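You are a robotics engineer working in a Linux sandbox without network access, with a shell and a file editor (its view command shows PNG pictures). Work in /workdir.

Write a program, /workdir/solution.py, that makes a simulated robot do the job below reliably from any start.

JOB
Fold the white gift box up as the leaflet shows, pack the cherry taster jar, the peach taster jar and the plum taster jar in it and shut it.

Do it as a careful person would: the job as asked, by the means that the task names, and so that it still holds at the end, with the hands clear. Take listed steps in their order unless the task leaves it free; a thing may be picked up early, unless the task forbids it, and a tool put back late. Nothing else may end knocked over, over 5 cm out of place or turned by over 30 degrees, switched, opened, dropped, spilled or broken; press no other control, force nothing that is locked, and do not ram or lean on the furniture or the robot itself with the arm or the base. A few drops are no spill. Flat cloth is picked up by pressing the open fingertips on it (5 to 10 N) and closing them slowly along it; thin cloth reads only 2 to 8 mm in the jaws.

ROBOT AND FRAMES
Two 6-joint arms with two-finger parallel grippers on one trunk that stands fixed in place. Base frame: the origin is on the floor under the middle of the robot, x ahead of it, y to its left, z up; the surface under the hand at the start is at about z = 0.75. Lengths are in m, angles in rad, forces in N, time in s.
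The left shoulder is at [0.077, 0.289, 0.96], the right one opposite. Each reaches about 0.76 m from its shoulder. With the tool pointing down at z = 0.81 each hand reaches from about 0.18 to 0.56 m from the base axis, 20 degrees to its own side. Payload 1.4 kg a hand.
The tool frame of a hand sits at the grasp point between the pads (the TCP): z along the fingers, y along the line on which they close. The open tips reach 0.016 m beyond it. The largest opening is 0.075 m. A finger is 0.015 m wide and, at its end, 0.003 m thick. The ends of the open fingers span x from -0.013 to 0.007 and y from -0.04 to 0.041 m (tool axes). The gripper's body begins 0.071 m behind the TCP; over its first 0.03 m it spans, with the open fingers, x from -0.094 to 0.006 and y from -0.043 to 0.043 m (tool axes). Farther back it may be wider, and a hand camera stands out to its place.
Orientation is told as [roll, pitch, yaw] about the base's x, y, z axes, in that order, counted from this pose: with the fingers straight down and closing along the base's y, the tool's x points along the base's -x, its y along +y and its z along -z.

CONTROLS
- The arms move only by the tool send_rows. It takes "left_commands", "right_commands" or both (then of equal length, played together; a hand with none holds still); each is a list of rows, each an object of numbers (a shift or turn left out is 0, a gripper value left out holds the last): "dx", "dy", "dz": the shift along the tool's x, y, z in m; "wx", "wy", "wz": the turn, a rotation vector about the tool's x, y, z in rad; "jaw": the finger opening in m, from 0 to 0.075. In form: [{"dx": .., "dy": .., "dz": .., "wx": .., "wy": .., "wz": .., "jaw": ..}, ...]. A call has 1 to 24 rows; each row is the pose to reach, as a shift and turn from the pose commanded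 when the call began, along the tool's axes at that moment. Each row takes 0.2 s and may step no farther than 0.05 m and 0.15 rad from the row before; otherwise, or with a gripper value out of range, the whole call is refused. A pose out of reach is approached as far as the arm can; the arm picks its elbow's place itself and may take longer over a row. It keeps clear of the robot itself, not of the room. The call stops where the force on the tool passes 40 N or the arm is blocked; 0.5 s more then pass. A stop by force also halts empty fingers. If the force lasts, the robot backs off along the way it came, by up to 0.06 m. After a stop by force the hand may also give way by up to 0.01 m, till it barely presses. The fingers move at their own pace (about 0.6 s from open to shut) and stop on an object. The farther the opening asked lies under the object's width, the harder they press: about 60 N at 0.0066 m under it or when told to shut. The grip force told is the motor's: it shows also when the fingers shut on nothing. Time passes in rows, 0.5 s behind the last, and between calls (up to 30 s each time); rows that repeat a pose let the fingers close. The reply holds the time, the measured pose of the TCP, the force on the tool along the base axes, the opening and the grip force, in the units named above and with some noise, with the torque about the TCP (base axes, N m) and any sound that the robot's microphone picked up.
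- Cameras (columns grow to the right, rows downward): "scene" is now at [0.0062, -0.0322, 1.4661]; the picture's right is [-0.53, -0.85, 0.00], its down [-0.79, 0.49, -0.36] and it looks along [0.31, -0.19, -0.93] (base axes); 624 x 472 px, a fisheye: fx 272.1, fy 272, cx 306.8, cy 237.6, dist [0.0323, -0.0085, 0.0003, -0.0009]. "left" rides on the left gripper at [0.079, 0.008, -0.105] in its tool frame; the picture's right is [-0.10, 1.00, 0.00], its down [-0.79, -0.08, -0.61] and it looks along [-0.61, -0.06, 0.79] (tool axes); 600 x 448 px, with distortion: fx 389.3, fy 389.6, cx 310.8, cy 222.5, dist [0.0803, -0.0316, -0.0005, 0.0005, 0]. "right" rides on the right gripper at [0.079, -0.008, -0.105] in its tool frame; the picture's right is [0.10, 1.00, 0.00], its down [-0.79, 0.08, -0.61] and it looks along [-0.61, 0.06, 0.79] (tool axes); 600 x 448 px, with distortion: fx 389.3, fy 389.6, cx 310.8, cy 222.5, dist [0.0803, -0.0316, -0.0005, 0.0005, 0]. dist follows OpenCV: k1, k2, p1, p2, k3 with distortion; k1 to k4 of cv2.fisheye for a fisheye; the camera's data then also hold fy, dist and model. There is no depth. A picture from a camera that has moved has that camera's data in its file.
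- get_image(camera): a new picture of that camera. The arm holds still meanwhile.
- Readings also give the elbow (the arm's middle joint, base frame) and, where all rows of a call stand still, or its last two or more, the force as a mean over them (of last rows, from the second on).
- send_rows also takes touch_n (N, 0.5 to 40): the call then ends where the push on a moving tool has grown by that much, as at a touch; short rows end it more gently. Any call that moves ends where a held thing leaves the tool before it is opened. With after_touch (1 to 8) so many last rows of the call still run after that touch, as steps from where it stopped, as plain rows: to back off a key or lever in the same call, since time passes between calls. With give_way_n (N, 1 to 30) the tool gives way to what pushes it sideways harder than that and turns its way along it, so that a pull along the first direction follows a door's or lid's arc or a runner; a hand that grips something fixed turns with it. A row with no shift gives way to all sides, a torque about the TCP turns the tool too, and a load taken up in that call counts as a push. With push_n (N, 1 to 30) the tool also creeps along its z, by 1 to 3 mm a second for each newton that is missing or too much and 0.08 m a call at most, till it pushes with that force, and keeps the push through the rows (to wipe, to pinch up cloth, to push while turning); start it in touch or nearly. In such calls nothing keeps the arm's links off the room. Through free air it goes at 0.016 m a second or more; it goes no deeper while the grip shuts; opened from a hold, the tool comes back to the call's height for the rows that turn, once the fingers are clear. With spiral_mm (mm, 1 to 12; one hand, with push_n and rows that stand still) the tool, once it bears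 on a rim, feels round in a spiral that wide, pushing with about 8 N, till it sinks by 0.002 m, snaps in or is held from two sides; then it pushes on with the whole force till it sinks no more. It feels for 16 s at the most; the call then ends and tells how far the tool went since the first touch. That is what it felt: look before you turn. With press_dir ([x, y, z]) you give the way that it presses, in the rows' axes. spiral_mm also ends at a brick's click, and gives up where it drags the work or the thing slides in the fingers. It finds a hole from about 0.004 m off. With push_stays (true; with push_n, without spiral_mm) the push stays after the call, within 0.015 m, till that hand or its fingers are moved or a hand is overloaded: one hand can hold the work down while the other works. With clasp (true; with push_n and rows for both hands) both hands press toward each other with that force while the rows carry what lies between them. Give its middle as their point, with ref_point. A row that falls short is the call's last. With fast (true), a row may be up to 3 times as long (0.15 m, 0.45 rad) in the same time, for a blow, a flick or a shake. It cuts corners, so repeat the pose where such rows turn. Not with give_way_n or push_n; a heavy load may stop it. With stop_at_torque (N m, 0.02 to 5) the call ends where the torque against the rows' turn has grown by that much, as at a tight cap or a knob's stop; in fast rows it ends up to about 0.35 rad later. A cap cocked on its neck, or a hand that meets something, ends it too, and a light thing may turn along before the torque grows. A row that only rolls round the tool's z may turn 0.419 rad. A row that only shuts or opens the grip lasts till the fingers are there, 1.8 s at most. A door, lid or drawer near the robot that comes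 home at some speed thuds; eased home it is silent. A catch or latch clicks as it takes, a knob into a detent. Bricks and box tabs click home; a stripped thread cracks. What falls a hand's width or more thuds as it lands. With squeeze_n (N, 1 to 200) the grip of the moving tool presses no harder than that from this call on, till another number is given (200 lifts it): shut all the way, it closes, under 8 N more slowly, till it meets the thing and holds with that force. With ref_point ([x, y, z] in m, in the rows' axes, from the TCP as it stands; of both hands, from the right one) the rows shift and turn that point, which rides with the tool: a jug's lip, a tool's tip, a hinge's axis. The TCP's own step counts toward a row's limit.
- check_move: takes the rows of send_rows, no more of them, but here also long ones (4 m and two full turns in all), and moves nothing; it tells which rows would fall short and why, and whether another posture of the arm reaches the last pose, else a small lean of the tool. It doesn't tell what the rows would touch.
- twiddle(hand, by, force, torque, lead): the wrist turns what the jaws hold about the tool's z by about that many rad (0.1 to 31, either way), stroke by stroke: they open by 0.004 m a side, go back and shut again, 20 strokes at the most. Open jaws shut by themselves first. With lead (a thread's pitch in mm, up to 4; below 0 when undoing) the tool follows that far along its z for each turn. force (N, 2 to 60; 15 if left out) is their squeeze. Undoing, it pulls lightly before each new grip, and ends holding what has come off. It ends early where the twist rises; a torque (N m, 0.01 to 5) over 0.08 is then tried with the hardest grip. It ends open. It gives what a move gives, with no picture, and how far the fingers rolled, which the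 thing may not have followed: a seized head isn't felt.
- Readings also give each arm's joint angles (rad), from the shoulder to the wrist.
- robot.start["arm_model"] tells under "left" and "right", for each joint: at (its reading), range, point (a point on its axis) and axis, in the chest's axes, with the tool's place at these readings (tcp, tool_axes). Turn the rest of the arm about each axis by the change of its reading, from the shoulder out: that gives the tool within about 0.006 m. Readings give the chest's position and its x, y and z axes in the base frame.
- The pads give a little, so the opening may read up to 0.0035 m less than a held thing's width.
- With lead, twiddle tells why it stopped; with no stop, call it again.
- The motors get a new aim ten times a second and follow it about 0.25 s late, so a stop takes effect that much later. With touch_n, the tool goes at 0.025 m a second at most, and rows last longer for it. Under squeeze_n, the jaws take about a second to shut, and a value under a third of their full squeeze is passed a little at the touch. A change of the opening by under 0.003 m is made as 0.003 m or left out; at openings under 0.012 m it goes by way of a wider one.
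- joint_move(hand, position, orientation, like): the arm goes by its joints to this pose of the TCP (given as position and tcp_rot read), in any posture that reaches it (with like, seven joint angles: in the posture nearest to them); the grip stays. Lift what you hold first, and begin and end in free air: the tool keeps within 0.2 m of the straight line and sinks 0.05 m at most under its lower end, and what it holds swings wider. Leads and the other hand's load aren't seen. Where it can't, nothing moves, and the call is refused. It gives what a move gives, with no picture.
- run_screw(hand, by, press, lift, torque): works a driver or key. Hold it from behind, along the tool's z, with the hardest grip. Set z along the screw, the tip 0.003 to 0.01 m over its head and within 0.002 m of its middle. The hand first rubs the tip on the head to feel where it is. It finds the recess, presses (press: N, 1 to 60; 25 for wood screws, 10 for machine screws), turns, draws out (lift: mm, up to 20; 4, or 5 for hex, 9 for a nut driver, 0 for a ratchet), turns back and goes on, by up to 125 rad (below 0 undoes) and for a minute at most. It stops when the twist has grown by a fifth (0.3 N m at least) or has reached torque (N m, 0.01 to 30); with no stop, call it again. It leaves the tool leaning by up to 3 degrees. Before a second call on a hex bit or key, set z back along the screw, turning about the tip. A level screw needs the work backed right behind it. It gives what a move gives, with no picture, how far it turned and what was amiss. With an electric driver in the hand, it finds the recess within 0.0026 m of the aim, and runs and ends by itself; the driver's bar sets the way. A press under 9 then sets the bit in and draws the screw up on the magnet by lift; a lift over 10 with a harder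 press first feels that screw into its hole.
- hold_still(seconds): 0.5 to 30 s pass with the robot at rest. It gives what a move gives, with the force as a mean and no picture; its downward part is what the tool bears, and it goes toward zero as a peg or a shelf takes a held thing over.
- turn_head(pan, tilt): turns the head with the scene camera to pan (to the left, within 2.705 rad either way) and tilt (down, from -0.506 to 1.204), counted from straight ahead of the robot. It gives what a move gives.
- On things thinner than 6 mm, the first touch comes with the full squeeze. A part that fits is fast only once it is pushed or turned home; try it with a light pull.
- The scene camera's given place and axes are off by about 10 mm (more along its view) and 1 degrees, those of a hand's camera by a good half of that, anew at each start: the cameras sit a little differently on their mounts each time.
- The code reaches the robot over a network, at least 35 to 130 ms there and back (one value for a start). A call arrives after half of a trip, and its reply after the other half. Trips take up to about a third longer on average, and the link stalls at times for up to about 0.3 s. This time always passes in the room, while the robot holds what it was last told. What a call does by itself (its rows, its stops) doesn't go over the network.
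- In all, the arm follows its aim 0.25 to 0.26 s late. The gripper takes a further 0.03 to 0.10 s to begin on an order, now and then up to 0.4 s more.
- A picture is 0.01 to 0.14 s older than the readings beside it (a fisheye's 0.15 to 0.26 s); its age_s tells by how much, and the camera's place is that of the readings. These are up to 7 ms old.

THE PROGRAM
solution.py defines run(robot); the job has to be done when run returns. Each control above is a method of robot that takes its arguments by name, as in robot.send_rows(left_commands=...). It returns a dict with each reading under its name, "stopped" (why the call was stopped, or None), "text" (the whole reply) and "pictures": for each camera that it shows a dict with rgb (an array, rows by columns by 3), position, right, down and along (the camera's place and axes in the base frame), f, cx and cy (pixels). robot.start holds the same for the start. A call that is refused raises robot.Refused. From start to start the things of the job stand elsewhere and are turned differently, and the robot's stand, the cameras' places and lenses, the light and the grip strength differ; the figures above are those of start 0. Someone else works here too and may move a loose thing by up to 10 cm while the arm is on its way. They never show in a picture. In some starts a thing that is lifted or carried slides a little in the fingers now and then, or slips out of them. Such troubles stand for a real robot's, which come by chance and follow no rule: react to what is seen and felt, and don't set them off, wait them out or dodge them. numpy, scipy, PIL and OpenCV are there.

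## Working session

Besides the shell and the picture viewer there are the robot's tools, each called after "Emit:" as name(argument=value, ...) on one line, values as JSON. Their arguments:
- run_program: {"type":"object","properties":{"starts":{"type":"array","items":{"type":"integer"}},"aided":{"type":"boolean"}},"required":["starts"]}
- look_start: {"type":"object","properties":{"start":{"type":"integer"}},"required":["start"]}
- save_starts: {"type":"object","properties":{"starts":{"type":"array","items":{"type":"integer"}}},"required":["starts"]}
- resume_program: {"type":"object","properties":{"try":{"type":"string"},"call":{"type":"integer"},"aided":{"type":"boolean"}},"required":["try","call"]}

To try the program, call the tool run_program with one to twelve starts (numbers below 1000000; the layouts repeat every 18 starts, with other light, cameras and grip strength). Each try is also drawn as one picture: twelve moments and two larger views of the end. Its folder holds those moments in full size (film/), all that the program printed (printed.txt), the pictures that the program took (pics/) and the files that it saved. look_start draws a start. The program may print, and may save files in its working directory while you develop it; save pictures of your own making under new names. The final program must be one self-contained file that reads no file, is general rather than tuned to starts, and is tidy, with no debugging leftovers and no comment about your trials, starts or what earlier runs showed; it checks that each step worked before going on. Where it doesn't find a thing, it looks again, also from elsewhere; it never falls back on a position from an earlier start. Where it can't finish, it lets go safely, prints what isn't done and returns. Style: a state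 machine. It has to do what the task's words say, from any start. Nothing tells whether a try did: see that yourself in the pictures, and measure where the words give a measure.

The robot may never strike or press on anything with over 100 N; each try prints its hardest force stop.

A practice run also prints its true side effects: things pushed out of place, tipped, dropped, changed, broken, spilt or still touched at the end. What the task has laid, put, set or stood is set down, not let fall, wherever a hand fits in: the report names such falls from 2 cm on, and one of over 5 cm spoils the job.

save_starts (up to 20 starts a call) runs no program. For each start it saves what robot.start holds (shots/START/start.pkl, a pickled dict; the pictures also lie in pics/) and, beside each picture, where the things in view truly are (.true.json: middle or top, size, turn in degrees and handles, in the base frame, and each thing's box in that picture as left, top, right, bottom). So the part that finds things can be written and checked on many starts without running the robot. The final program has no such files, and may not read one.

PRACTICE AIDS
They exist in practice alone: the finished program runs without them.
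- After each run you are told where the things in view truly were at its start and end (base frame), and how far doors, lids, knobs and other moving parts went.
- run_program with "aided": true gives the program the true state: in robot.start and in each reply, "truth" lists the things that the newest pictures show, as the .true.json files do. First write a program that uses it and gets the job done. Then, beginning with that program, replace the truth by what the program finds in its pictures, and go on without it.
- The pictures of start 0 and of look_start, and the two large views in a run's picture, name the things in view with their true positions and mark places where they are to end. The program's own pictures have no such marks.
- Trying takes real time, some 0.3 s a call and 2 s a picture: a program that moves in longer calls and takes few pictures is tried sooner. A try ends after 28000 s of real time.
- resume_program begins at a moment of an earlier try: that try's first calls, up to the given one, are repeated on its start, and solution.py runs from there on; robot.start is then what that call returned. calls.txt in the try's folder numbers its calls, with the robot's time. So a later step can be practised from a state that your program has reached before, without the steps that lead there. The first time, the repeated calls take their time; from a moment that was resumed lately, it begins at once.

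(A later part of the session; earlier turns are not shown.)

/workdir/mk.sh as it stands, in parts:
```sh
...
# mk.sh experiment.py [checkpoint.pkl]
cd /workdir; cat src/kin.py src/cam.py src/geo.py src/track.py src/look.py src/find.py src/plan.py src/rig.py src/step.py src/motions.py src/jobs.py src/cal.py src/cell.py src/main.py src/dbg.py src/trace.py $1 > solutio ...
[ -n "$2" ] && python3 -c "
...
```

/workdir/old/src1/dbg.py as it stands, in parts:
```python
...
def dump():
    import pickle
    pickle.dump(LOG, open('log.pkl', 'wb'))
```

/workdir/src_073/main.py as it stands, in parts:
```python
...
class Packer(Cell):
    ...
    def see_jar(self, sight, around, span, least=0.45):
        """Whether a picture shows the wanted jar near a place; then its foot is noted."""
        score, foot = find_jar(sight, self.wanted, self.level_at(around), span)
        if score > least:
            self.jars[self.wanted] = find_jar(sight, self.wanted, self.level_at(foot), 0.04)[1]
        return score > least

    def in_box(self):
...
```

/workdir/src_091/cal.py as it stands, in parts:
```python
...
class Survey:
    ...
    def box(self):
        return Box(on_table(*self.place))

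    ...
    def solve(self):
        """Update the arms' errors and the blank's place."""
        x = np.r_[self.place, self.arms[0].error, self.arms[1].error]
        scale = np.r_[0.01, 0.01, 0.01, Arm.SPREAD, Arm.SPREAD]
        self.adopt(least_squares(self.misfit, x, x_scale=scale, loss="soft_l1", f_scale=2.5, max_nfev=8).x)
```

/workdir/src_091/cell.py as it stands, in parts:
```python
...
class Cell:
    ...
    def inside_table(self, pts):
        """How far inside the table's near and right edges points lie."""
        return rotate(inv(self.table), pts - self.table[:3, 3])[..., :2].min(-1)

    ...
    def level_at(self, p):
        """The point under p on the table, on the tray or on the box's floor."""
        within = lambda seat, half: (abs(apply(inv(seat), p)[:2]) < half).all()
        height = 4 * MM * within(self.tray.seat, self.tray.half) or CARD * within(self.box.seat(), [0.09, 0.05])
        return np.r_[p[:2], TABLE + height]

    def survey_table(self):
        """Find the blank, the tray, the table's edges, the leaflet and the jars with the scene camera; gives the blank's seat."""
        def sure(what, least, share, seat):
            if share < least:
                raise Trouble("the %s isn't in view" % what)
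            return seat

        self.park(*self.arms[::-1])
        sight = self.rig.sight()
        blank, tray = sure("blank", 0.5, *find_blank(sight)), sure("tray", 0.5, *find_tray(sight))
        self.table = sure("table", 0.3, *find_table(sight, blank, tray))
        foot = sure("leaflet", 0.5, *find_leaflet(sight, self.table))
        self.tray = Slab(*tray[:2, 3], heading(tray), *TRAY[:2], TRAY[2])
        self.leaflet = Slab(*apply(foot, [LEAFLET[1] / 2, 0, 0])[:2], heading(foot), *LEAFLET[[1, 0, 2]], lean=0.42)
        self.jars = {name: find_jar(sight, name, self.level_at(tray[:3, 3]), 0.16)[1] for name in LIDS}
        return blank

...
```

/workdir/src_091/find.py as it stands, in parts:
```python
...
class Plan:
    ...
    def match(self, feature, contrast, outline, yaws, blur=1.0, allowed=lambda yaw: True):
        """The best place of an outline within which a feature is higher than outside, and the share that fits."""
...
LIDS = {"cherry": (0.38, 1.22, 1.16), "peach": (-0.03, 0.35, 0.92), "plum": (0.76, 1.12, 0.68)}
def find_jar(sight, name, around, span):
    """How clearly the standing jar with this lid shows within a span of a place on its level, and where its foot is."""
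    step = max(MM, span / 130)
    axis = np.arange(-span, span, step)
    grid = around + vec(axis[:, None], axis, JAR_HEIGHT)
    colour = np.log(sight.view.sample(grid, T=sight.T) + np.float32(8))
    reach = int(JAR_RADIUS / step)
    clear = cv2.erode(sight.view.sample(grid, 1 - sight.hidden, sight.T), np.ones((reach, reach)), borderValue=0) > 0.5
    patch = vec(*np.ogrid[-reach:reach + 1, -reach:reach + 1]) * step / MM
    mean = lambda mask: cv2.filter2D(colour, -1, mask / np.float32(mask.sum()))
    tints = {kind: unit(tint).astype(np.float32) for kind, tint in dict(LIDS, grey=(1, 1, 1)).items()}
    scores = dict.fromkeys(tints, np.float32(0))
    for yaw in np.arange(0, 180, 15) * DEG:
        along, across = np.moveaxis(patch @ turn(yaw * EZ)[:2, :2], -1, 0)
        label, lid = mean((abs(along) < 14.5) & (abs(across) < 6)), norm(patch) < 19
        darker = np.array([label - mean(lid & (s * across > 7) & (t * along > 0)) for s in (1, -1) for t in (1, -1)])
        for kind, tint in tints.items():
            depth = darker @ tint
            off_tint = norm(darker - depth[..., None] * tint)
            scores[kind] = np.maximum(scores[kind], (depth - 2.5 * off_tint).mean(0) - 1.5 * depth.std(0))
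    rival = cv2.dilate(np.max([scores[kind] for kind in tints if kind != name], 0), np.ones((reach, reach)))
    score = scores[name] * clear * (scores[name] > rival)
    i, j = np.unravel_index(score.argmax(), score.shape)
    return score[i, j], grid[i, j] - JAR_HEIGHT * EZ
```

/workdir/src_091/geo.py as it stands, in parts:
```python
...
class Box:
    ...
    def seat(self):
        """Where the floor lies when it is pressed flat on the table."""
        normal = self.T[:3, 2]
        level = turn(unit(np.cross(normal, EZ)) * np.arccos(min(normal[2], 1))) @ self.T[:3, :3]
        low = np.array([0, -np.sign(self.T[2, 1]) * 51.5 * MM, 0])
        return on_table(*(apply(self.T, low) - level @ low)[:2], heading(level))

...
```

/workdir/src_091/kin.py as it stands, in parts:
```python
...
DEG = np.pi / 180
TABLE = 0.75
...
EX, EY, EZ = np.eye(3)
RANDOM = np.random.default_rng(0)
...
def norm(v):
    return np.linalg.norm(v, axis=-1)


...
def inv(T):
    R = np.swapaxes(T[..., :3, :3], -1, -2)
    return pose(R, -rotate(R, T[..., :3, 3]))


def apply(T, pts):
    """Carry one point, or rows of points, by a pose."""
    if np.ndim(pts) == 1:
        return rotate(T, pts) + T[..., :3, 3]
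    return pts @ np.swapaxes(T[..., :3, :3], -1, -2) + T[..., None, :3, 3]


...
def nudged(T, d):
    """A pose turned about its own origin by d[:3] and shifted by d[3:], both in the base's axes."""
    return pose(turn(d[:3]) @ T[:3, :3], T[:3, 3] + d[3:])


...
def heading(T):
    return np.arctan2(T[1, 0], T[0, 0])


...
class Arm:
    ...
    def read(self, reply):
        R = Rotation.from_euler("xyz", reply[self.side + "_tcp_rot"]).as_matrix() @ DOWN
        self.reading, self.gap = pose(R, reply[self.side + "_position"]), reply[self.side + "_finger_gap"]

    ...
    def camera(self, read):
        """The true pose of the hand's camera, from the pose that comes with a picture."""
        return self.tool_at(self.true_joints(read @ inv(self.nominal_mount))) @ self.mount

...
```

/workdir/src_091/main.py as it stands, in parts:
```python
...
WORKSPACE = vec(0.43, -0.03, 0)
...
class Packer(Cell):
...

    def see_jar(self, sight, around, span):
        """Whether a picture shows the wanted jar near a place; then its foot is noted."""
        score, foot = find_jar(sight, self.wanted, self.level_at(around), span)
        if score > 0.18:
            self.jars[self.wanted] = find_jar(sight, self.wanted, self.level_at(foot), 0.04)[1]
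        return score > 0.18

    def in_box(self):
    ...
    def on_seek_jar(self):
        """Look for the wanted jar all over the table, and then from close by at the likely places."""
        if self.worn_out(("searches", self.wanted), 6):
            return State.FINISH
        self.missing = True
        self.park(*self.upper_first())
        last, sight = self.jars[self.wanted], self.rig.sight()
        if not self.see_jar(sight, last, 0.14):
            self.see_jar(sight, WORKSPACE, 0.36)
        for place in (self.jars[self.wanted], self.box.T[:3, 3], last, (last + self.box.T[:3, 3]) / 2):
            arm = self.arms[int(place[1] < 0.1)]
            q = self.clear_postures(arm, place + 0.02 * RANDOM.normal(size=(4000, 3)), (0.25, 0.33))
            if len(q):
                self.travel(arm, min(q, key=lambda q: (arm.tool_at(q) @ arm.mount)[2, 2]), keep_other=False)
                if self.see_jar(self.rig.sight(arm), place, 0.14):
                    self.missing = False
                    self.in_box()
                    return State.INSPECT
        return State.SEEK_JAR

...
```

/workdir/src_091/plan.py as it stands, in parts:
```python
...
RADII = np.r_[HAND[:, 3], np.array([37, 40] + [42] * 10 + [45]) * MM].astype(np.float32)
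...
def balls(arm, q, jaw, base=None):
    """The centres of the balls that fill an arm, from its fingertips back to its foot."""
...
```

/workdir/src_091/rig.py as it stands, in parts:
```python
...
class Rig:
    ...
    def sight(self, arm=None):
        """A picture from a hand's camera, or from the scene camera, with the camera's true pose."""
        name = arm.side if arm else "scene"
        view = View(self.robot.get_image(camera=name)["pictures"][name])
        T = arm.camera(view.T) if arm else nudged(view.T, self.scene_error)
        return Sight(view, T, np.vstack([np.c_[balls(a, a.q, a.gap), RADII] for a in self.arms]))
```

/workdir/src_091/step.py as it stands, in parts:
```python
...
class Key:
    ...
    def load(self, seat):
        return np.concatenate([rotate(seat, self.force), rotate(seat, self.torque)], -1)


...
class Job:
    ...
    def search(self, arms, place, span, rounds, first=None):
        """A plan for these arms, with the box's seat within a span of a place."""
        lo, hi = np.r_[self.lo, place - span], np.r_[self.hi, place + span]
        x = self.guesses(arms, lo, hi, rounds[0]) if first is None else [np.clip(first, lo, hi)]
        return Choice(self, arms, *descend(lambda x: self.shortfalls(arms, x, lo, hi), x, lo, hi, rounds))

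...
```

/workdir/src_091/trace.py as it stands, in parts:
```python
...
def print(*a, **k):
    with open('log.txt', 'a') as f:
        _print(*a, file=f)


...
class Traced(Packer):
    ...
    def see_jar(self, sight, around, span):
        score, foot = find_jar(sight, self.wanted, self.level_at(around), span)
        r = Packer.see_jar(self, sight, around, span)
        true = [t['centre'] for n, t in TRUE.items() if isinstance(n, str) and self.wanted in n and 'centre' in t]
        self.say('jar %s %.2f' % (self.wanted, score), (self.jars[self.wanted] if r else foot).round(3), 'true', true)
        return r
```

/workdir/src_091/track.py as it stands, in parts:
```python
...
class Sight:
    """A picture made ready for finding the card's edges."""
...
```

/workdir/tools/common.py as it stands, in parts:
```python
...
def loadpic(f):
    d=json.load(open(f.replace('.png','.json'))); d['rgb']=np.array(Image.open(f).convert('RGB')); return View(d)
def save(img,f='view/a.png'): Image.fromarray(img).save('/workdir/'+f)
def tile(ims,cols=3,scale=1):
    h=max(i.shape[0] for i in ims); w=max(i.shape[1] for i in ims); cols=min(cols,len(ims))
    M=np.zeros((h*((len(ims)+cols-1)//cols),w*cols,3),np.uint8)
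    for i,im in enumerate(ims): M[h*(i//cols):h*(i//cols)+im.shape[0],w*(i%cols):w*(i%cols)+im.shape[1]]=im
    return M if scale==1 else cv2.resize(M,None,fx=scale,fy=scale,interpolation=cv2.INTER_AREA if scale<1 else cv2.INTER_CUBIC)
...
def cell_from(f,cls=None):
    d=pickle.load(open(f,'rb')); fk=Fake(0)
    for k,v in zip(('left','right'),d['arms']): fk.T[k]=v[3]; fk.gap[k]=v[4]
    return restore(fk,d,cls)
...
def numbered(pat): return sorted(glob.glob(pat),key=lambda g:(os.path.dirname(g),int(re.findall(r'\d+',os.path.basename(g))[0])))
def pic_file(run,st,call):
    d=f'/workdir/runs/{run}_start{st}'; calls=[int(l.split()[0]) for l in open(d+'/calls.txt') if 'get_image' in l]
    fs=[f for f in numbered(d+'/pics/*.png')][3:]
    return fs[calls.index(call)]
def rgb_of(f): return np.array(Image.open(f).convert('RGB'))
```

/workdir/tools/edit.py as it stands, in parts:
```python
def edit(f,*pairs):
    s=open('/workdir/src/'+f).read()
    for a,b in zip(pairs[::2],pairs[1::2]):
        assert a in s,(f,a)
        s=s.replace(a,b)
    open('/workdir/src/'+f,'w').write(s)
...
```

```bash
cd /workdir && grep -n "get_image" runs/091_start162/calls.txt | awk '($1+0>=725 && $1+0<=765) || $1+0<8 || ($1+0>40 && $1+0<66)' | cut -d: -f2 | awk '{printf "%s@%s ", $1,$2}'; cat > /tmp/v.py <<'E'
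exec(open('/workdir/tools/common.py').read())
c=cell_from(numbered('/workdir/runs/091_start162/cp*.pkl')[0]); print(c.jars, c.tray.seat[:2,3], heading(c.tray.seat)/DEG)
calls=[int(l.split()[0]) for l in open('/workdir/runs/091_start162/calls.txt') if 'get_image' in l]
print(calls[:4],[k for k in calls if 725<k<765])
fs=numbered('/workdir/runs/091_start162/pics/*.png'); print([os.path.basename(f) for f in fs[:30]])
E
python3 /tmp/v.py; sed -n 1,90p src/find.py
```

```text
4@6.6 6@25.5 42@111.2 44@114.1 46@120.5 49@124.1 51@143.0 52@143.2 58@157.2 61@164.7 62@164.9 63@165.1 65@173.1 727@1766.0 730@1775.5 732@1778.9 734@1789.7 737@1802.2 740@1815.2 742@1821.2 743@1825.2 746@1833.6 747@1834.0 748@1834.2 751@1846.5 753@1851.2 755@1862.1 756@1866.1 759@1876.7 760@1876.8 761@1877.0 764@1887.9 {'cherry': array([ 0.359, -0.159,  0.754]), 'peach': array([ 0.438, -0.17 ,  0.754]), 'plum': array([ 0.278, -0.328,  0.754])} [ 0.438 -0.168] 84.99999999977918
[4, 6, 8, 10] [727, 730, 732, 734, 737, 740, 742, 743, 746, 747, 748, 751, 753, 755, 756, 759, 760, 761, 764]
['000_scene.png', '000_left.png', '000_right.png', '005_scene.png', '008_left.png', '010_left.png', '013_left.png', '015_left.png', '019_left.png', '022_left.png', '025_left.png', '028_left.png', '030_left.png', '035_right.png', '037_right.png', '041_right.png', '043_right.png', '046_right.png', '048_right.png', '051_right.png', '055_right.png', '057_right.png', '060_scene.png', '063_scene.png', '066_left.png', '067_scene.png', '074_scene.png', '077_left.png', '078_right.png', '079_scene.png']


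# ---------------------------------------------------------------- finding things from above

def path_samples(corners, step=5 * MM):
    """Points along an anticlockwise path, and its outward normals."""
    points, normals = [], []
    for a, b in zip(np.array(corners[:-1], float), np.array(corners[1:], float)):
        t = np.arange(step / 2, norm(b - a), step) / norm(b - a)
        points += list(a + t[:, None] * (b - a))
        normals += [unit([b[1] - a[1], a[0] - b[0]])] * len(t)
    return np.array(points), np.array(normals)


def blank_outline():
    beside = np.c_[EDGE_POINT + 4 * MM * EDGE_NORMAL].T
    free = np.min([p.beyond(beside) for p in PANELS], 0) > 0
    return EDGE_POINT[free], EDGE_NORMAL[free]


TRAY = np.array([120, 260, 11]) * MM
LEAFLET = np.array([420, 200, 270]) * MM
BLANK_OUTLINE = blank_outline()
TRAY_OUTLINE = path_samples(TRAY[:2] / 2 * [(-1, -1), (1, -1), (1, 1), (-1, 1), (-1, -1)])
LEAFLET_FOOT = path_samples([(0.08, 0.23), (0, 0.21), (0, -0.21), (0.08, -0.23)])
TABLE_CORNER = path_samples([(0, 0.9), (0, 0), (0.55, 0)], 10 * MM)


class Plan:
    """A picture laid out on a level, as if seen from straight above."""
    STEP = 4 * MM
    XS, YS = np.arange(0.05, 1.0, STEP), np.arange(-0.7, 0.8, STEP)

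    def __init__(self, sight, height):
        self.grid = vec(self.XS[:, None], self.YS, TABLE + height)
        self.red, self.green, self.blue = np.log(np.moveaxis(sight.view.sample(self.grid, T=sight.T), -1, 0) + np.float32(8))
        self.clear = sight.view.sample(self.grid, 1 - sight.hidden, sight.T)

    def match(self, feature, contrast, outline, yaws, blur=1.0, allowed=lambda yaw: True):
        """The best place of an outline within which a feature is higher than outside, and the share that fits."""
        smooth = cv2.GaussianBlur(feature, (0, 0), blur)
        slope = np.array(np.gradient(smooth)) * 2.5 * blur
        slope *= self.clear / np.maximum(np.hypot(*slope), contrast)
        size = 2 * int(norm(outline[0]).max() / self.STEP) + 5
        best = -1, None
        for yaw in yaws:
            points, normals = (v @ turn(yaw * EZ)[:2, :2].T for v in outline)
            kernels = np.zeros((size, size, 2), np.float32)
            np.add.at(kernels, tuple((points / self.STEP + size // 2).round().astype(int).T), -normals / len(points))
            score = sum(cv2.filter2D(slope[i], -1, kernels[..., i], borderType=cv2.BORDER_CONSTANT) for i in (0, 1))
            score *= allowed(yaw)
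            i, j = np.unravel_index(score.argmax(), score.shape)
            if score[i, j] > best[0]:
                best = score[i, j], on_table(self.XS[i], self.YS[j], yaw)
        return best


def find_blank(sight):
    plan = Plan(sight, CARD)
    return plan.match(plan.blue, 0.15, BLANK_OUTLINE, np.arange(-180, 180, 2.5) * DEG, 1.3)


def find_tray(sight):
    plan = Plan(sight, TRAY[2])
    return plan.match(plan.red - plan.green, 0.25, TRAY_OUTLINE, np.arange(-90, 90, 2.5) * DEG)


def find_table(sight, *seats):
    """The near right corner of the table that some seats are on; the table lies along its x and y."""
    plan = Plan(sight, 0)
    plan.clear[plan.XS < 0.215] *= 0.3
    offsets = np.array([seat[:3, 3] - plan.grid for seat in seats])
    holds = lambda yaw: ((offsets @ turn(yaw * EZ))[..., :2] > 0.06).all((0, -1))
    return plan.match(plan.red - plan.blue, 0.25, TABLE_CORNER, np.arange(-60, 60, 1.5) * DEG, 2, holds)


def find_leaflet(sight, table):
    """The middle of the foot of the leaflet, which stands at the back of the table and leans along its x."""
    plan = Plan(sight, 0)
    at_back = (abs(apply(inv(table), plan.grid)[..., :2] - [0.5, 0.6]) < [0.2, 0.3]).all(-1)
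    yaws = heading(table) + np.arange(-30, 31, 1.5) * DEG
    return plan.match(plan.green - plan.red / 2, 0.1, LEAFLET_FOOT, yaws, 1.3, lambda yaw: at_back)


JAR_RADIUS, JAR_HEIGHT = 21 * MM, 38 * MM
# How much darker than its white label each jar's lid is, in the logarithms of red, green and blue.
LIDS = {"cherry": (0.38, 1.22, 1.16), "peach": (-0.03, 0.35, 0.92), "plum": (0.76, 1.12, 0.68)}


def find_jar(sight, name, around, span):
```

```bash
cd /workdir && cat > /tmp/v.py <<'E'
exec(open('/workdir/tools/common.py').read())
P='/workdir/runs/091_start162/pics/'
a=rgb_of(P+'063_scene.png'); b=rgb_of(pic_file('091',162,732))
crop=lambda im: cv2.resize(im[120:330,300:580],None,fx=2.1,fy=2.1,interpolation=cv2.INTER_CUBIC)
save(tile([crop(a),crop(b),rgb_of(pic_file('091',162,742)),rgb_of(pic_file('091',162,755))],2))
E
python3 /tmp/v.py
```

```text
(no output)
```

View /workdir/view/a.png

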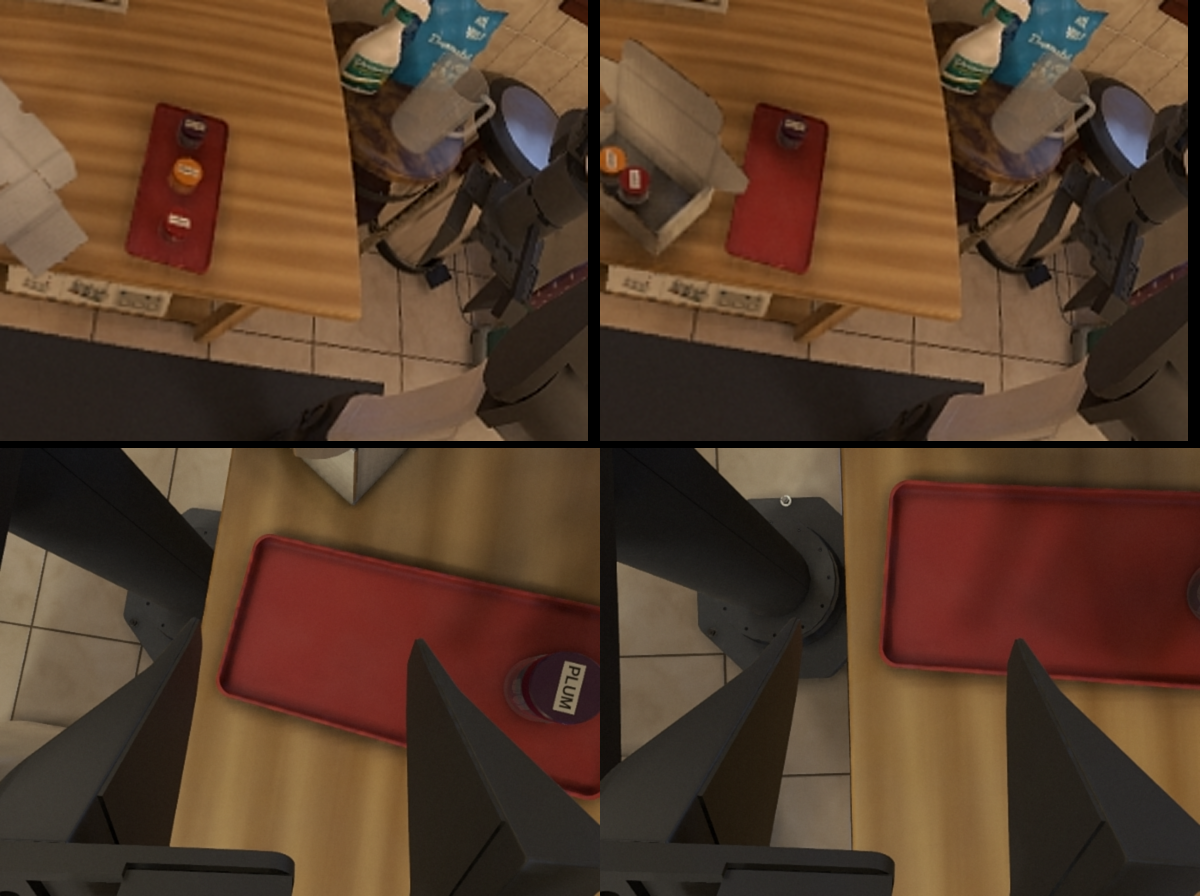

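```bash
cd /workdir && cat > tools/jarscene.py <<'E'
exec(open('/workdir/tools/common.py').read())
def scene_cases(runs):
    for d in sorted(sum([glob.glob('/workdir/runs/%s_start*'%r) for r in runs],[])):
        cps=numbered(d+'/cp*.pkl')
        if not cps: continue
        D=pickle.load(open(cps[0],'rb'))
        if D['n']>90: continue
        c=cell_from(cps[0])
        calls=[int(l.split()[0]) for l in open(d+'/calls.txt') if 'get_image' in l]
        f=numbered(d+'/pics/*.png')[3:][max(i for i,k in enumerate(calls) if k<=D['n'])]
        if 'scene' not in f: continue
        v=loadpic(f); s=Sight(v,nudged(v.T,c.rig.scene_error),np.vstack([np.c_[balls(a,a.q,a.gap),RADII] for a in c.arms]))
        true={n:np.array([t['centre'] for k,t in D['true'].items() if isinstance(k,str) and n in k and 'centre' in t][0]) for n in LIDS}
        yield d,c,s,true
if __name__=='__main__' and len(sys.argv)>1:
    for d,c,s,true in scene_cases(sys.argv[1:]):
        out=[]
        for n in LIDS:
            sc,foot=find_jar(s,n,c.level_at(c.tray.seat[:3,3]),0.16)
            sc2,foot2=find_jar(s,n,c.level_at(WORKSPACE),0.36)
            out.append('%.2f%s/%.2f%s'%(sc,'!'*int(norm(foot[:2]-true[n][:2])>0.03),sc2,'!'*int(norm(foot2[:2]-true[n][:2])>0.03)))
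        print(d[-12:],*out)
E
python3 tools/jarscene.py 074 075 076 080 086 088 091; cat runs/0[789]*/log.txt | grep " jar [cp]" | python3 -c "
import sys,re,numpy as np
T,F=[],[]
for l in sys.stdin:
    m=re.match(r'\d+ jar (\w+) ([\d.-]+) \[(.*?)\] true \[\[(.*?)\]\]',l)
    if m:
        e=np.linalg.norm(np.array(m[3].split(),float)[:2]-np.array(m[4].split(','),float)[:2]); s=float(m[2])
        if s>0.05: (T if e<0.04 else F).append((s,m[1][:2]))
print(len(T),sorted(T)[:22]); print(sorted(F))"
```

```text
300 [(0.14, 'pl'), (0.15, 'pe'), (0.18, 'pe'), (0.19, 'pe'), (0.22, 'pe'), (0.23, 'pe'), (0.25, 'pe'), (0.26, 'pe'), (0.34, 'pe'), (0.36, 'pe'), (0.38, 'pl'), (0.39, 'pe'), (0.39, 'pe'), (0.39, 'pe'), (0.39, 'pe'), (0.4, 'pe'), (0.4, 'pe'), (0.41, 'ch'), (0.41, 'pe'), (0.41, 'pe'), (0.43, 'pe'), (0.47, 'pe')]
[(0.06, 'ch'), (0.07, 'ch'), (0.08, 'pl'), (0.11, 'ch'), (0.12, 'pl'), (0.15, 'ch'), (0.17, 'ch'), (0.17, 'pl'), (0.19, 'pl'), (0.21, 'ch'), (0.22, 'ch'), (0.23, 'pl'), (0.26, 'ch'), (0.27, 'ch'), (0.29, 'ch'), (0.3, 'pl'), (0.31, 'ch'), (0.32, 'pl'), (0.33, 'pl'), (0.34, 'pl'), (0.5, 'ch')]Traceback (most recent call last):
  File "/workdir/tools/jarscene.py", line 16, in <module>
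    for d,c,s,true in scene_cases(sys.argv[1:]):
                      ~~~~~~~~~~~^^^^^^^^^^^^^^
  File "/workdir/tools/jarscene.py", line 10, in scene_cases
    f=numbered(d+'/pics/*.png')[3:][max(i for i,k in enumerate(calls) if k<=D['n'])]
      ~~~~~~~~~~~~~~~~~~~~~~~~~~~~~^^^^^^^^^^^^^^^^^^^^^^^^^^^^^^^^^^^^^^^^^^^^^^^^^
IndexError: list index out of range
```

```bash
cd /workdir && ls runs/074_start12/pics | wc -l; for d in runs/0[789]*; do echo -n "$(basename $d):$(ls $d/pics 2>/dev/null | wc -l) "; done; sed -i "s|        f=numbered(d+'/pics/\*.png')\[3:\]\[max(i for i,k in enumerate(calls) if k<=D\['n'\])\]|        fs=numbered(d+'/pics/*.png')[3:]\n        if len(fs)<30: continue\n        f=fs[max(i for i,k in enumerate(calls) if k<=D['n'])]|" tools/jarscene.py; python3 tools/jarscene.py 074 075 076 080 086 088 091; df -h /workdir | tail -1
```

```text
0
070_start2:0 071_start2:0 072_start0:0 072_start1:0 072_start10:0 072_start11:0 072_start2:0 072_start3:0 072_start4:0 072_start5:0 072_start6:0 072_start7:0 072_start8:0 072_start9:0 073_start1:0 073_start11:0 073_start2:0 073_start3:0 074_start12:0 074_start3:0 074_start4:0 074_start8:0 075_start18:0 075_start24:0 075_start27:0 075_start28:0 076_start23:0 076_start25:0 076_start31:0 076_start32:0 077_start31:6 078_start36:8 078_start37:8 078_start38:8 078_start39:8 078_start40:8 078_start41:8 078_start42:8 078_start43:8 078_start44:8 078_start45:8 078_start46:8 078_start47:8 079_start48:8 079_start49:8 079_start50:8 079_start51:8 079_start52:8 079_start53:8 080_start67:534 080_start69:522 080_start70:510 080_start71:534 081_start109:530 081_start110:500 081_start116:450 081_start120:550 082_start111:198 082_start112:456 082_start119:480 082_start126:458 082_start133:454 082_start135:592 082_start139:556 082_start142:480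 083_start111:134 083_start126:156 083_start129:122 083_start139:212 084_start111:106 085_start111:56 086_start147:478 086_start152:490 086_start153:566 086_start154:520 086_start155:498 086_start157:470 086_start158:172 086_start160:504 087_start158:26 088_start144:446 088_start145:490 088_start146:472 088_start148:506 088_start149:442 088_start150:942 088_start151:440 088_start156:466 088_start159:510 088_start161:496 089_start150:14 090_start159:2 091_start162:626 091_start163:472 091_start164:448 091_start165:468 091_start166:478 091_start167:456 091_start168:428 091_start169:484 091_start170:508 091_start171:502 /080_start67 1.20/1.25 0.67/0.68 1.07/1.04
/080_start69 1.33/1.26 0.59/0.61 0.77/0.74
/080_start70 1.30/1.31 0.71/0.69 1.07/1.07
/080_start71 1.48/1.31 0.55/0.52 0.77/0.75
086_start147 0.89/0.87 0.59/0.41 0.91/0.71
086_start152 1.10/0.98 0.46/0.41 0.75/0.64
086_start153 1.15/0.97 0.40/0.39 0.79/0.69
086_start154 1.26/1.22 0.56/0.55 0.77/0.65
086_start155 0.99/0.95 0.52/0.44 0.90/0.75
086_start157 1.36/1.30 0.68/0.67 1.02/1.03
086_start158 1.35/1.37 0.59/0.52 0.77/0.79
086_start160 1.21/1.13 0.62/0.56 1.05/0.98
088_start144 1.31/1.24 0.47/0.41 0.73/0.68
088_start145 1.02/0.90 0.56/0.49 0.91/0.82
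088_start146 1.20/1.19 0.53/0.52 0.00!/0.59
088_start148 1.24/1.17 0.65/0.63 0.90/0.91
088_start149 1.22/1.20 0.53/0.56 0.78/0.71
088_start150 1.33/1.24 0.53/0.50 0.74/0.69
088_start151 0.90/0.87 0.50/0.48 0.81/0.81
088_start156 1.34/1.25 0.61/0.54 0.82/0.73
088_start159 1.08/1.05 0.53/0.51 0.65/0.66
088_start161 1.37/1.38 0.62/0.58 0.77/0.65
091_start162 1.33/1.19 0.53/0.51 0.00!/0.01!
091_start163 1.12/1.00 0.55/0.52 1.08/0.96
091_start164 1.24/1.27 0.59/0.59 0.66/0.64
091_start165 0.93/0.86 0.51/0.38 0.88/0.75
091_start166 1.23/1.25 0.59/0.60 1.06/1.01
091_start167 1.36/1.27 0.60/0.56 0.91/0.91
091_start168 1.22/1.16 0.50/0.51 0.77/0.75
091_start169 0.67/0.67 0.39/0.36 0.73/0.72
091_start170 1.25/1.21 0.47/0.41 0.86/0.71
091_start171 1.17/1.10 0.38/0.36 0.77/0.70
/dev/vda        252G  7.5G   74G  10% /ls: cannot access 'runs/074_start12/pics': No such file or directory
```

```bash
cd /workdir && cat > /tmp/j.py <<'E'
import sys; sys.argv=sys.argv[:1]
exec(open('/workdir/tools/jarscene.py').read())
src=open('/workdir/src/find.py').read(); src=src[src.index('def find_jar'):].replace('def find_jar','def all_scores'); src=src[:src.index('    rival =')]+'    return scores, grid, clear\n'
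exec(src)
for d,c,s,true in scene_cases(['088','091']):
    out=[]
    for n in LIDS:
        sc,grid,clear=all_scores(s,n,c.level_at(true[n]),0.06)
        near=norm(grid[...,:2]-true[n][:2])<0.03
        out.append(n[:2]+': '+' '.join('%.2f'%sc[k][near].max() for k in sc))
    print(d[-3:],' | '.join(out))
E
python3 /tmp/j.py
```

```text
144 ch: 1.35 0.00 0.03 0.04 | pe: 0.00 0.47 0.00 0.00 | pl: 0.42 0.00 0.78 0.76
145 ch: 0.96 0.13 0.05 0.05 | pe: 0.00 0.51 0.00 0.00 | pl: 0.36 0.00 0.84 0.58
146 ch: 1.19 0.01 0.09 0.09 | pe: 0.00 0.52 0.00 0.00 | pl: 0.57 0.00 0.57 0.56
148 ch: 1.25 0.00 0.01 0.01 | pe: 0.00 0.66 0.00 0.00 | pl: 0.48 0.00 0.91 0.62
149 ch: 1.23 0.00 0.04 0.06 | pe: 0.00 0.54 0.00 0.00 | pl: 0.60 0.00 0.77 0.65
150 ch: 1.32 0.00 0.08 0.07 | pe: 0.00 0.54 0.00 0.00 | pl: 0.56 0.00 0.73 0.68
151 ch: 0.92 0.00 0.05 0.06 | pe: 0.00 0.49 0.00 0.00 | pl: 0.50 0.00 0.82 0.68
156 ch: 1.30 0.00 0.06 0.05 | pe: 0.00 0.57 0.00 0.00 | pl: 0.43 0.00 0.81 0.70
159 ch: 1.08 0.00 0.00 0.00 | pe: 0.00 0.52 0.00 0.00 | pl: 0.50 0.00 0.65 0.59
161 ch: 1.37 0.00 0.04 0.01 | pe: 0.00 0.63 0.00 0.00 | pl: 0.44 0.00 0.77 0.70
162 ch: 1.35 0.00 0.00 0.00 | pe: 0.00 0.54 0.00 0.00 | pl: 0.58 0.00 0.63 0.66
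163 ch: 1.07 0.00 0.04 0.04 | pe: 0.00 0.55 0.00 0.00 | pl: 0.41 0.00 1.01 0.67
164 ch: 1.24 0.00 0.03 0.01 | pe: 0.00 0.60 0.00 0.00 | pl: 0.50 0.00 0.65 0.58
165 ch: 0.93 0.05 0.00 0.02 | pe: 0.00 0.54 0.00 0.00 | pl: 0.50 0.00 0.93 0.71
166 ch: 1.23 0.05 0.00 0.03 | pe: 0.00 0.61 0.00 0.00 | pl: 0.43 0.00 1.07 0.68
167 ch: 1.37 0.06 0.02 0.00 | pe: 0.04 0.61 0.00 0.00 | pl: 0.58 0.00 0.89 0.71
168 ch: 1.21 0.00 0.12 0.10 | pe: 0.00 0.49 0.00 0.00 | pl: 0.47 0.00 0.77 0.65
169 ch: 0.69 0.05 0.01 0.04 | pe: 0.00 0.38 0.00 0.00 | pl: 0.49 0.00 0.73 0.64
170 ch: 1.22 0.00 0.08 0.12 | pe: 0.00 0.43 0.00 0.00 | pl: 0.32 0.00 0.78 0.67
171 ch: 1.14 0.00 0.05 0.07 | pe: 0.00 0.37 0.00 0.00 | pl: 0.39 0.00 0.80 0.73
```

```bash
cd /workdir && cat > /tmp/j.py <<'E'
import sys; sys.argv=sys.argv[:1]
exec(open('/workdir/tools/jarscene.py').read())
src=open('/workdir/src/find.py').read(); src=src[src.index('def find_jar'):].replace('def find_jar','def all_scores'); src=src[:src.index('    rival =')]+'    return scores, grid, clear, reach\n'
exec(src)
rows=[]
for d in sorted(glob.glob('/workdir/runs/091_start*')+glob.glob('/workdir/runs/088_start*')):
    cps=numbered(d+'/cp*.pkl'); ns=[int(re.findall(r'\d+',os.path.basename(g))[0]) for g in cps]
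    c=cell_from(cps[0]); calls=[int(l.split()[0]) for l in open(d+'/calls.txt') if 'get_image' in l]; fs=numbered(d+'/pics/*.png')[3:]
    log=open(d+'/log.txt').read(); jar0=int(re.search(r'PICK_JAR n(\d+)',log)[1])
    for k,f in zip(calls,fs):
        if 'scene' in f or not (jar0<=k<jar0+(330 if '162' in d else 70) or RANDOM.random()<0.04): continue
        arm=c.arms['right' in f]; v=loadpic(f); T=arm.camera(v.T); tool=T@inv(arm.mount); q=arm.solve(tool)[0]
        s=Sight(v,T,np.c_[balls(arm,q,0.05),RADII])
        if T[2,2]>-0.5: continue
        p=T[:3,3]+T[:3,2]*(TABLE-T[2,3])/T[2,2]
        sc,grid,clear,reach=all_scores(s,'plum',c.level_at(p),0.14)
        near=[j for j in range(len(ns)) if ns[j]<=k][-1:]+[j for j in range(len(ns)) if ns[j]>=k][:1]
        Ds=[pickle.load(open(cps[j],'rb'))['true'] for j in near]
        for n in LIDS:
            tr=np.array([t['centre'] for D in Ds for kk,t in D.items() if isinstance(kk,str) and n in kk and 'centre' in t])
            res=[]
            for w in (1,1.4):
                W={kk:v*(w if kk=='plum' else 1) for kk,v in sc.items()}
                rival=cv2.dilate(np.max([W[kk] for kk in W if kk!=n],0).astype(np.float32),np.ones((reach,reach)))
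                score=sc[n]*clear*(W[n]>rival); i,j=np.unravel_index(score.argmax(),score.shape)
                res.append((score[i,j],norm(grid[i,j,:2]-tr[:,:2]).min(),c.inside_table(grid[i,j])))
            rows.append((d[-3:],k,n,res))
pickle.dump(rows,open('/tmp/rows.pkl','wb'))
for n in LIDS:
    for r in (0,1):
        F=sorted([(round(float(x[3][r][0]),2),x[0],x[1],int(1000*x[3][r][1]),int(1000*x[3][r][2])) for x in rows if x[2]==n and x[3][r][1]>0.05],reverse=True)
        T=np.array([x[3][r][0] for x in rows if x[2]==n and x[3][r][1]<=0.05 and x[3][r][0]>0.05])
        print(n,r,'true',len(T),np.percentile(T,[5,10,25,50]).round(2),'false',F[:9])
E
OMP_NUM_THREADS=1 timeout 550 python3 /tmp/j.py
```

```text
cherry 0 true 70 [0.2  0.25 0.95 1.31] false [(0.71, '144', 445, 84, 150), (0.48, '171', 506, 108, 220), (0.46, '165', 481, 58, 213), (0.4, '166', 306, 312, 59), (0.37, '170', 479, 66, 236), (0.3, '168', 428, 95, 208), (0.28, '163', 457, 84, 241), (0.27, '161', 487, 81, 231), (0.26, '148', 526, 508, 10)]
cherry 1 true 68 [0.23 0.31 0.98 1.32] false [(0.71, '144', 445, 84, 150), (0.48, '171', 506, 108, 220), (0.46, '165', 481, 58, 213), (0.4, '166', 306, 312, 59), (0.37, '170', 479, 66, 236), (0.3, '168', 428, 95, 208), (0.28, '163', 457, 84, 241), (0.27, '161', 487, 81, 231), (0.26, '148', 526, 508, 10)]
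peach 0 true 64 [0.11 0.19 0.56 0.78] false [(0.39, '159', 243, 211, 334), (0.23, '161', 479, 59, 176), (0.21, '170', 505, 69, 202), (0.19, '161', 202, 243, 347), (0.15, '159', 477, 56, 125), (0.07, '171', 523, 126, 285), (0.06, '171', 8, 493, 416), (0.06, '168', 449, 51, 223), (0.05, '165', 504, 65, 238)]
peach 1 true 64 [0.11 0.19 0.56 0.78] false [(0.39, '159', 243, 211, 334), (0.23, '161', 479, 59, 176), (0.21, '170', 505, 69, 202), (0.19, '161', 202, 243, 347), (0.15, '159', 477, 56, 125), (0.07, '171', 523, 126, 285), (0.06, '171', 8, 493, 416), (0.06, '168', 449, 51, 223), (0.05, '165', 504, 65, 238)]
plum 0 true 45 [0.28 0.3  0.74 1.07] false [(0.51, '161', 487, 114, 311), (0.38, '170', 497, 69, 33), (0.35, '162', 755, 216, 33), (0.34, '162', 795, 211, 38), (0.34, '162', 742, 208, 45), (0.32, '144', 499, 75, 138), (0.25, '162', 812, 215, 34), (0.22, '162', 781, 222, 28), (0.19, '171', 516, 79, 66)]
plum 1 true 49 [0.19 0.26 0.49 1.05] false [(0.51, '161', 487, 114, 311), (0.42, '162', 751, 93, 159), (0.41, '150', 691, 336, 201), (0.38, '170', 497, 69, 33), (0.35, '162', 755, 216, 33), (0.34, '162', 795, 211, 38), (0.34, '162', 742, 208, 45), (0.32, '144', 499, 75, 138), (0.3, '156', 468, 206, 55)]
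```

```bash
cd /workdir && cat > /tmp/e.py <<'E'
exec(open('/workdir/tools/edit.py').read())
edit('find.py','''LIDS = {"cherry": (0.38, 1.22, 1.16), "peach": (-0.03, 0.35, 0.92), "plum": (0.76, 1.12, 0.68)}
''','''LIDS = {"cherry": (0.38, 1.22, 1.16), "peach": (-0.03, 0.35, 0.92), "plum": (0.76, 1.12, 0.68)}
FAINT = 0.15  # the least share of that which counts as a sight of the jar
''','''    rival = cv2.dilate(np.max([scores[kind] for kind in tints if kind != name], 0), np.ones((reach, reach)))
    score = scores[name] * clear * (scores[name] > rival)
''','''    claims = dict(scores, plum=1.4 * scores["plum"])  # the dark plum lid also passes fairly well for grey or cherry
    rival = cv2.dilate(np.max([claims[kind] for kind in tints if kind != name], 0), np.ones((reach, reach)))
    score = scores[name] * clear * (claims[name] > rival) / norm(LIDS[name])
''')
edit('cell.py','''        """Find the blank, the tray, the table's edges, the leaflet and the jars with the scene camera; gives the blank's seat."""
''','''        """Find the blank, the tray, the table's edges, the leaflet and the jars with the scene camera; gives the blank's seat.

        A jar that doesn't show will be looked for from close by, on the tray first.
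        """
''','''        self.jars = {name: find_jar(sight, name, self.level_at(tray[:3, 3]), 0.16)[1] for name in LIDS}
''','''        middle = self.level_at(tray[:3, 3])
        for name in LIDS:
            score, foot = find_jar(sight, name, middle, 0.16)
            self.jars[name] = foot if score > FAINT else middle
''')
edit('main.py','''    def see_jar(self, sight, around, span):''','''    def see_jar(self, sight, around, span, least=FAINT):''',
'''        if score > 0.18:
            self.jars[self.wanted] = find_jar(sight, self.wanted, self.level_at(foot), 0.04)[1]
        return score > 0.18
''','''        if score > least:
            self.jars[self.wanted] = find_jar(sight, self.wanted, self.level_at(foot), 0.04)[1]
        return score > least
''','''        """Look for the wanted jar all over the table, and then from close by at the likely places."""
''','''        """Look for the wanted jar all over the table and then from close by; at first only a clear sight of it will do."""
''','''        for place in (self.jars[self.wanted], self.box.T[:3, 3], last, (last + self.box.T[:3, 3]) / 2):
''','''        box, tray_ends = self.box.T[:3, 3], apply(self.tray.seat, np.outer([0.07, -0.07], EY))
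        least = max(FAINT, 0.4 - 0.05 * self.counts["searches", self.wanted])
        for place in (self.jars[self.wanted], box, last, *tray_ends, (last + box) / 2):
''','''self.see_jar(self.rig.sight(arm), place, 0.14):''','''self.see_jar(self.rig.sight(arm), place, 0.14, least):''')
edit('trace.py','''    def see_jar(self, sight, around, span):''','''    def see_jar(self, sight, around, span, *least):''','''Packer.see_jar(self, sight, around, span)''','''Packer.see_jar(self, sight, around, span, *least)''')
E
python3 /tmp/e.py; grep -n "^EX\|EY" src/kin.py | head -3; grep -n "class Slab" -A14 src/*.py; python3 tools/jarscene.py 088 091 | tr '\n' ';'; python3 tools/brief.py 091 162 163 164 165 166 167 168 169 170 171 | cut -c1-420
```

```text
16:EX, EY, EZ = np.eye(3)
src/plan.py:44:class Slab:
src/plan.py-45-    """An obstacle: a block that may lean along its x, or with a radius a round thing."""
src/plan.py-46-
src/plan.py-47-    def __init__(self, x, y, yaw, length, width, top, radius=0.0, lean=0.0):
src/plan.py-48-        self.seat, self.half, self.top, self.radius = on_table(x, y, yaw), np.array([length, width]) / 2, top, radius
src/plan.py-49-        self.back = inv(self.seat).astype(np.float32)
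src/plan.py-50-        self.back[0] -= lean * self.back[2]
src/plan.py-51-
src/plan.py-52-    def distance(self, pts):
src/plan.py-53-        """How far points (3 by n) are from the block."""
src/plan.py-54-        d = self.back[:3, :3] @ pts + self.back[:3, 3:]
src/plan.py-55-        outside = lambda d: np.sqrt((np.maximum(d, 0) ** 2).sum(0)) + np.minimum(d.max(0), 0)
src/plan.py-56-        return outside(np.array([outside(abs(d[:2]) - self.half[:, None].astype(np.float32)) - self.radius, d[2] - self.top]))
src/plan.py-57-
src/plan.py-58-
088_start144 0.76/0.72 0.47/0.41 0.48/0.45;088_start145 0.59/0.52 0.56/0.50 0.60/0.54;088_start146 0.69/0.69 0.54/0.53 0.37/0.39;088_start148 0.72/0.68 0.66/0.64 0.59/0.60;088_start149 0.71/0.70 0.54/0.56 0.52/0.47;088_start150 0.77/0.72 0.54/0.51 0.49/0.46;088_start151 0.52/0.50 0.50/0.49 0.54/0.54;088_start156 0.77/0.73 0.62/0.55 0.54/0.48;088_start159 0.63/0.61 0.54/0.52 0.43/0.43;088_start161 0.79/0.80 0.63/0.59 0.51/0.43;091_start162 0.77/0.69 0.54/0.52 0.39/0.36;091_start163 0.65/0.58 0.55/0.53 0.71/0.63;091_start164 0.72/0.73 0.60/0.60 0.43/0.42;091_start165 0.54/0.50 0.51/0.39 0.58/0.50;091_start166 0.71/0.72 0.60/0.61 0.70/0.67;091_start167 0.79/0.74 0.61/0.57 0.60/0.60;091_start168 0.70/0.67 0.51/0.52 0.51/0.49;091_start169 0.39/0.39 0.40/0.36 0.48/0.48;091_start170 0.72/0.70 0.48/0.42 0.57/0.47;091_start171 0.68/0.64 0.39/0.36 0.51/0.46;162  123:lifot>..{F+24} 224:rabw> 283:lifot> 323:rafw. 361:rabw>>>>> [plan: no way to raise back wall]>. 710:crfw>!. 805:crbw>. 880:forfei>. 954:forbei. 997:folfei>. 1083:folbei. 1123:rarsw. 1151:ralsw. 1180:rorswo>. 1292:rolswo>>>>>>>>. 1634:ch>.. 1704:pe..A. 1765:pl.S.S.S.S.S!.S.S
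163  134:lifot>>. 237:rafw. 278:rabw. 314:crfw. 358:crbw>. 437:forfei>. 519:forbei. 557:folfei>.{lfe-92}.{rW+14} 673:folbei. 707:rarsw. 737:ralsw. 765:rorswo>. 868:rolswo>. 971:ch>.. 1048:pe..A. 1108:pl.. 1147:forw. 1197:folw>. 1270:fot>. 1333:crt. 1369:crrw. 1424:crlw. 1475:shl..{rW+19}
164  135:lifot> [reseat: a move was stopped: stopped in row 18 (left hand): force on tool pa]>. 253:rafw. 280:rabw>. 361:crfw. 410:crbw>. 502:forfei>. 585:forbei. 619:folfei>. 691:folbei. 723:rarsw. 752:ralsw. 781:rorswo>. 887:rolswo>. 991:ch>.. 1056:pe.. 1093:pl.. 1133:forw. 1184:folw>. 1258:fot>. 1323:crt. 1355:crrw. 1404:crlw. 1454:shl.{rW+19,lW+19}
165  122:lifot>. 201:rafw. 229:rabw>. 302:crfw. 346:crbw>. 428:forfei>..{lfe+40} 550:forbei.{lfe+38} 586:folfei>{lfe+38}.>. 720:folbei. 753:rarsw. 780:ralsw. 808:rorswo>. 910:rolswo>. 1012:ch>.. 1070:pe.. 1110:pl.. 1150:forw. 1201:folw>. 1271:fot>. 1342:crt. 1380:crrw. 1434:crlw. 1486:shl.{lW+12}
166  142:lifot>>. 241:rafw. 276:rabw>. 355:crfw. 416:crbw>. 499:forfei>. 584:forbei. 615:folfei>. 690:folbei. 721:rarsw. 752:ralsw. 791:rorswo>. 892:rolswo>. 993:ch>.. 1059:pe.. 1095:pl.. 1133:forw>. 1198:folw. 1245:fot>. 1305:crt. 1337:crrw>. 1413:crlw. 1459:shl.
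167  140:lifot>>>. 270:rafw. 298:rabw>. 379:crfw.{rfe+13} 426:crbw>. 511:forfei>. 593:forbei. 630:folfei. 669:folbei!. 718:rarsw. 746:ralsw. 774:rorswo>. 873:rolswo>. 975:ch>.. 1040:pe.. 1080:pl.. 1115:forw>. 1182:folw. 1229:fot>. 1292:crt. 1329:crrw>. 1421:crlw. 1472:shl.{rW-30}
168  147:lifot>. 219:rafw. 253:rabw. 292:crfw. 345:crbw>. 420:forfei>. 502:forbei. 537:folfei>. 629:folbei!. 680:rarsw. 712:ralsw. 740:rorswo>. 844:rolswo>. 943:ch>.. 1009:pe.. 1046:pl.. 1084:forw. 1138:folw>. 1212:fot>. 1276:crt. 1311:crrw. 1360:crlw. 1410:shl.{rW+15}
169  138:lifot>. 211:rafw. 240:rabw>. 316:crfw. 363:crbw>. 449:forfei>. 540:forbei. 581:folfei>. 667:folbei. 702:rarsw. 729:ralsw. 761:rorswo>. 868:rolswo>>. 1006:ch>.. 1083:pe.. 1126:pl.. 1163:forw. 1216:folw>. 1295:fot>. 1360:crt. 1395:crrw>. 1469:crlw. 1519:shl.{rW-25,lW+15}.{rW+18}.{rW+14}
170  126:lifot>>. 238:rafw. 269:rabw>. 358:crfw. 407:crbw>. 486:forfei>. 568:forbei>. 650:folfei. 690:folbei>. 756:rarsw. 779:ralsw. 806:rorswo>. 912:rolswo>>>. 1109:ch.. 1149:pe.. 1183:pl>.. 1254:forw>. 1336:folw>. 1412:fot>. 1480:crt. 1521:crrw>>. 1624:crlw. 1675:shl.{lW-43}
171  140:lifot>>>. 294:rafw. 322:rabw>. 411:crfw. 460:crbw>. 544:forfei>. 631:forbei>. 705:folfei. 745:folbei>. 815:rarsw. 842:ralsw. 869:rorswo>. 980:rolswo> [plan: no way to roll left side wall over]>. 1148:ch>.. 1216:pe.. 1257:pl.. 1296:forw>. 1372:folw. 1420:fot>. 1495:crt. 1528:crrw>>. 1622:crlw. 1669:shl.{lW+16}
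```

```bash
cd /workdir && W=135 python3 tools/log.py 091 162 361 640 | grep -v "^[0-9]* L\|^[0-9]* --" | head -40; echo; W=135 python3 tools/log.py 091 162 1292 1560 | grep -v "^[0-9]* --" | grep -v "^[0-9]* L" | head -30; echo;  W=135 python3 tools/log.py 091 171 975 1100 | grep -v "^[0-9]* --" | head -20
```

```text
361 P raise back wall: l 11 .90 cpu 14 -> (.44 .20 -133)
415 P raise back wall: l 16 .71 cpu 14 -> (.41 .20 -125)
463 P raise back wall: l 13 .55 cpu 9 -> (.39 .19 -115)
506 P raise back wall: l 19 .33 cpu 16 -> (.38 .16 -103)
551 P raise back wall: r 10 .77 cpu 11 -> (.36 .14 -102)
plan: no way to raise back wall
630 P raise back wall: l 5 .92 cpu 14 -> (.40 .19 -151)

1292 P roll left side wall over: r 17 .63 cpu 8 -> (.40 .02 -85)
1325 P roll left side wall over: r 17 .61 cpu 10 -> (.39 .01 -92)
1363 P roll left side wall over: r 17 .67 cpu 9 -> (.38 .01 -94)
1400 P roll left side wall over: r 19 .62 cpu 10 -> (.39 .02 -87)
1436 P roll left side wall over: r 17 .64 cpu 7 -> (.38 .01 -93)
1468 P roll left side wall over: r 16 .68 cpu 7 -> (.38 .01 -95)
1501 P roll left side wall over: r 17 .68 cpu 8 -> (.38 .01 -95)
1532 P roll left side wall over: r 19 .62 cpu 8 -> (.39 .02 -87)

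980 L.87 F=89 B=90 rfe=90 rbe=90 rO=89 rT=87 rI=95 lfe=93 lbe=87 lO=21 (.347 .140 y-67) E0,8 
980 P roll left side wall over: r 39 .39 cpu 11 -> (.36 .05 -83)
1019 L.78  (.353 .056 y-83) E-0,10 
plan: no way to roll left side wall over
1043 L.81  (.354 .054 y-83) E1,8 
1043 P roll left side wall over: r 33 .53 cpu 8 -> (.37 .05 -89)
1074 L.90 lfe=80 (.364 .051 y-90) E2,9 lfe-10
1074 P roll left side wall over: r 30 .50 cpu 8
```

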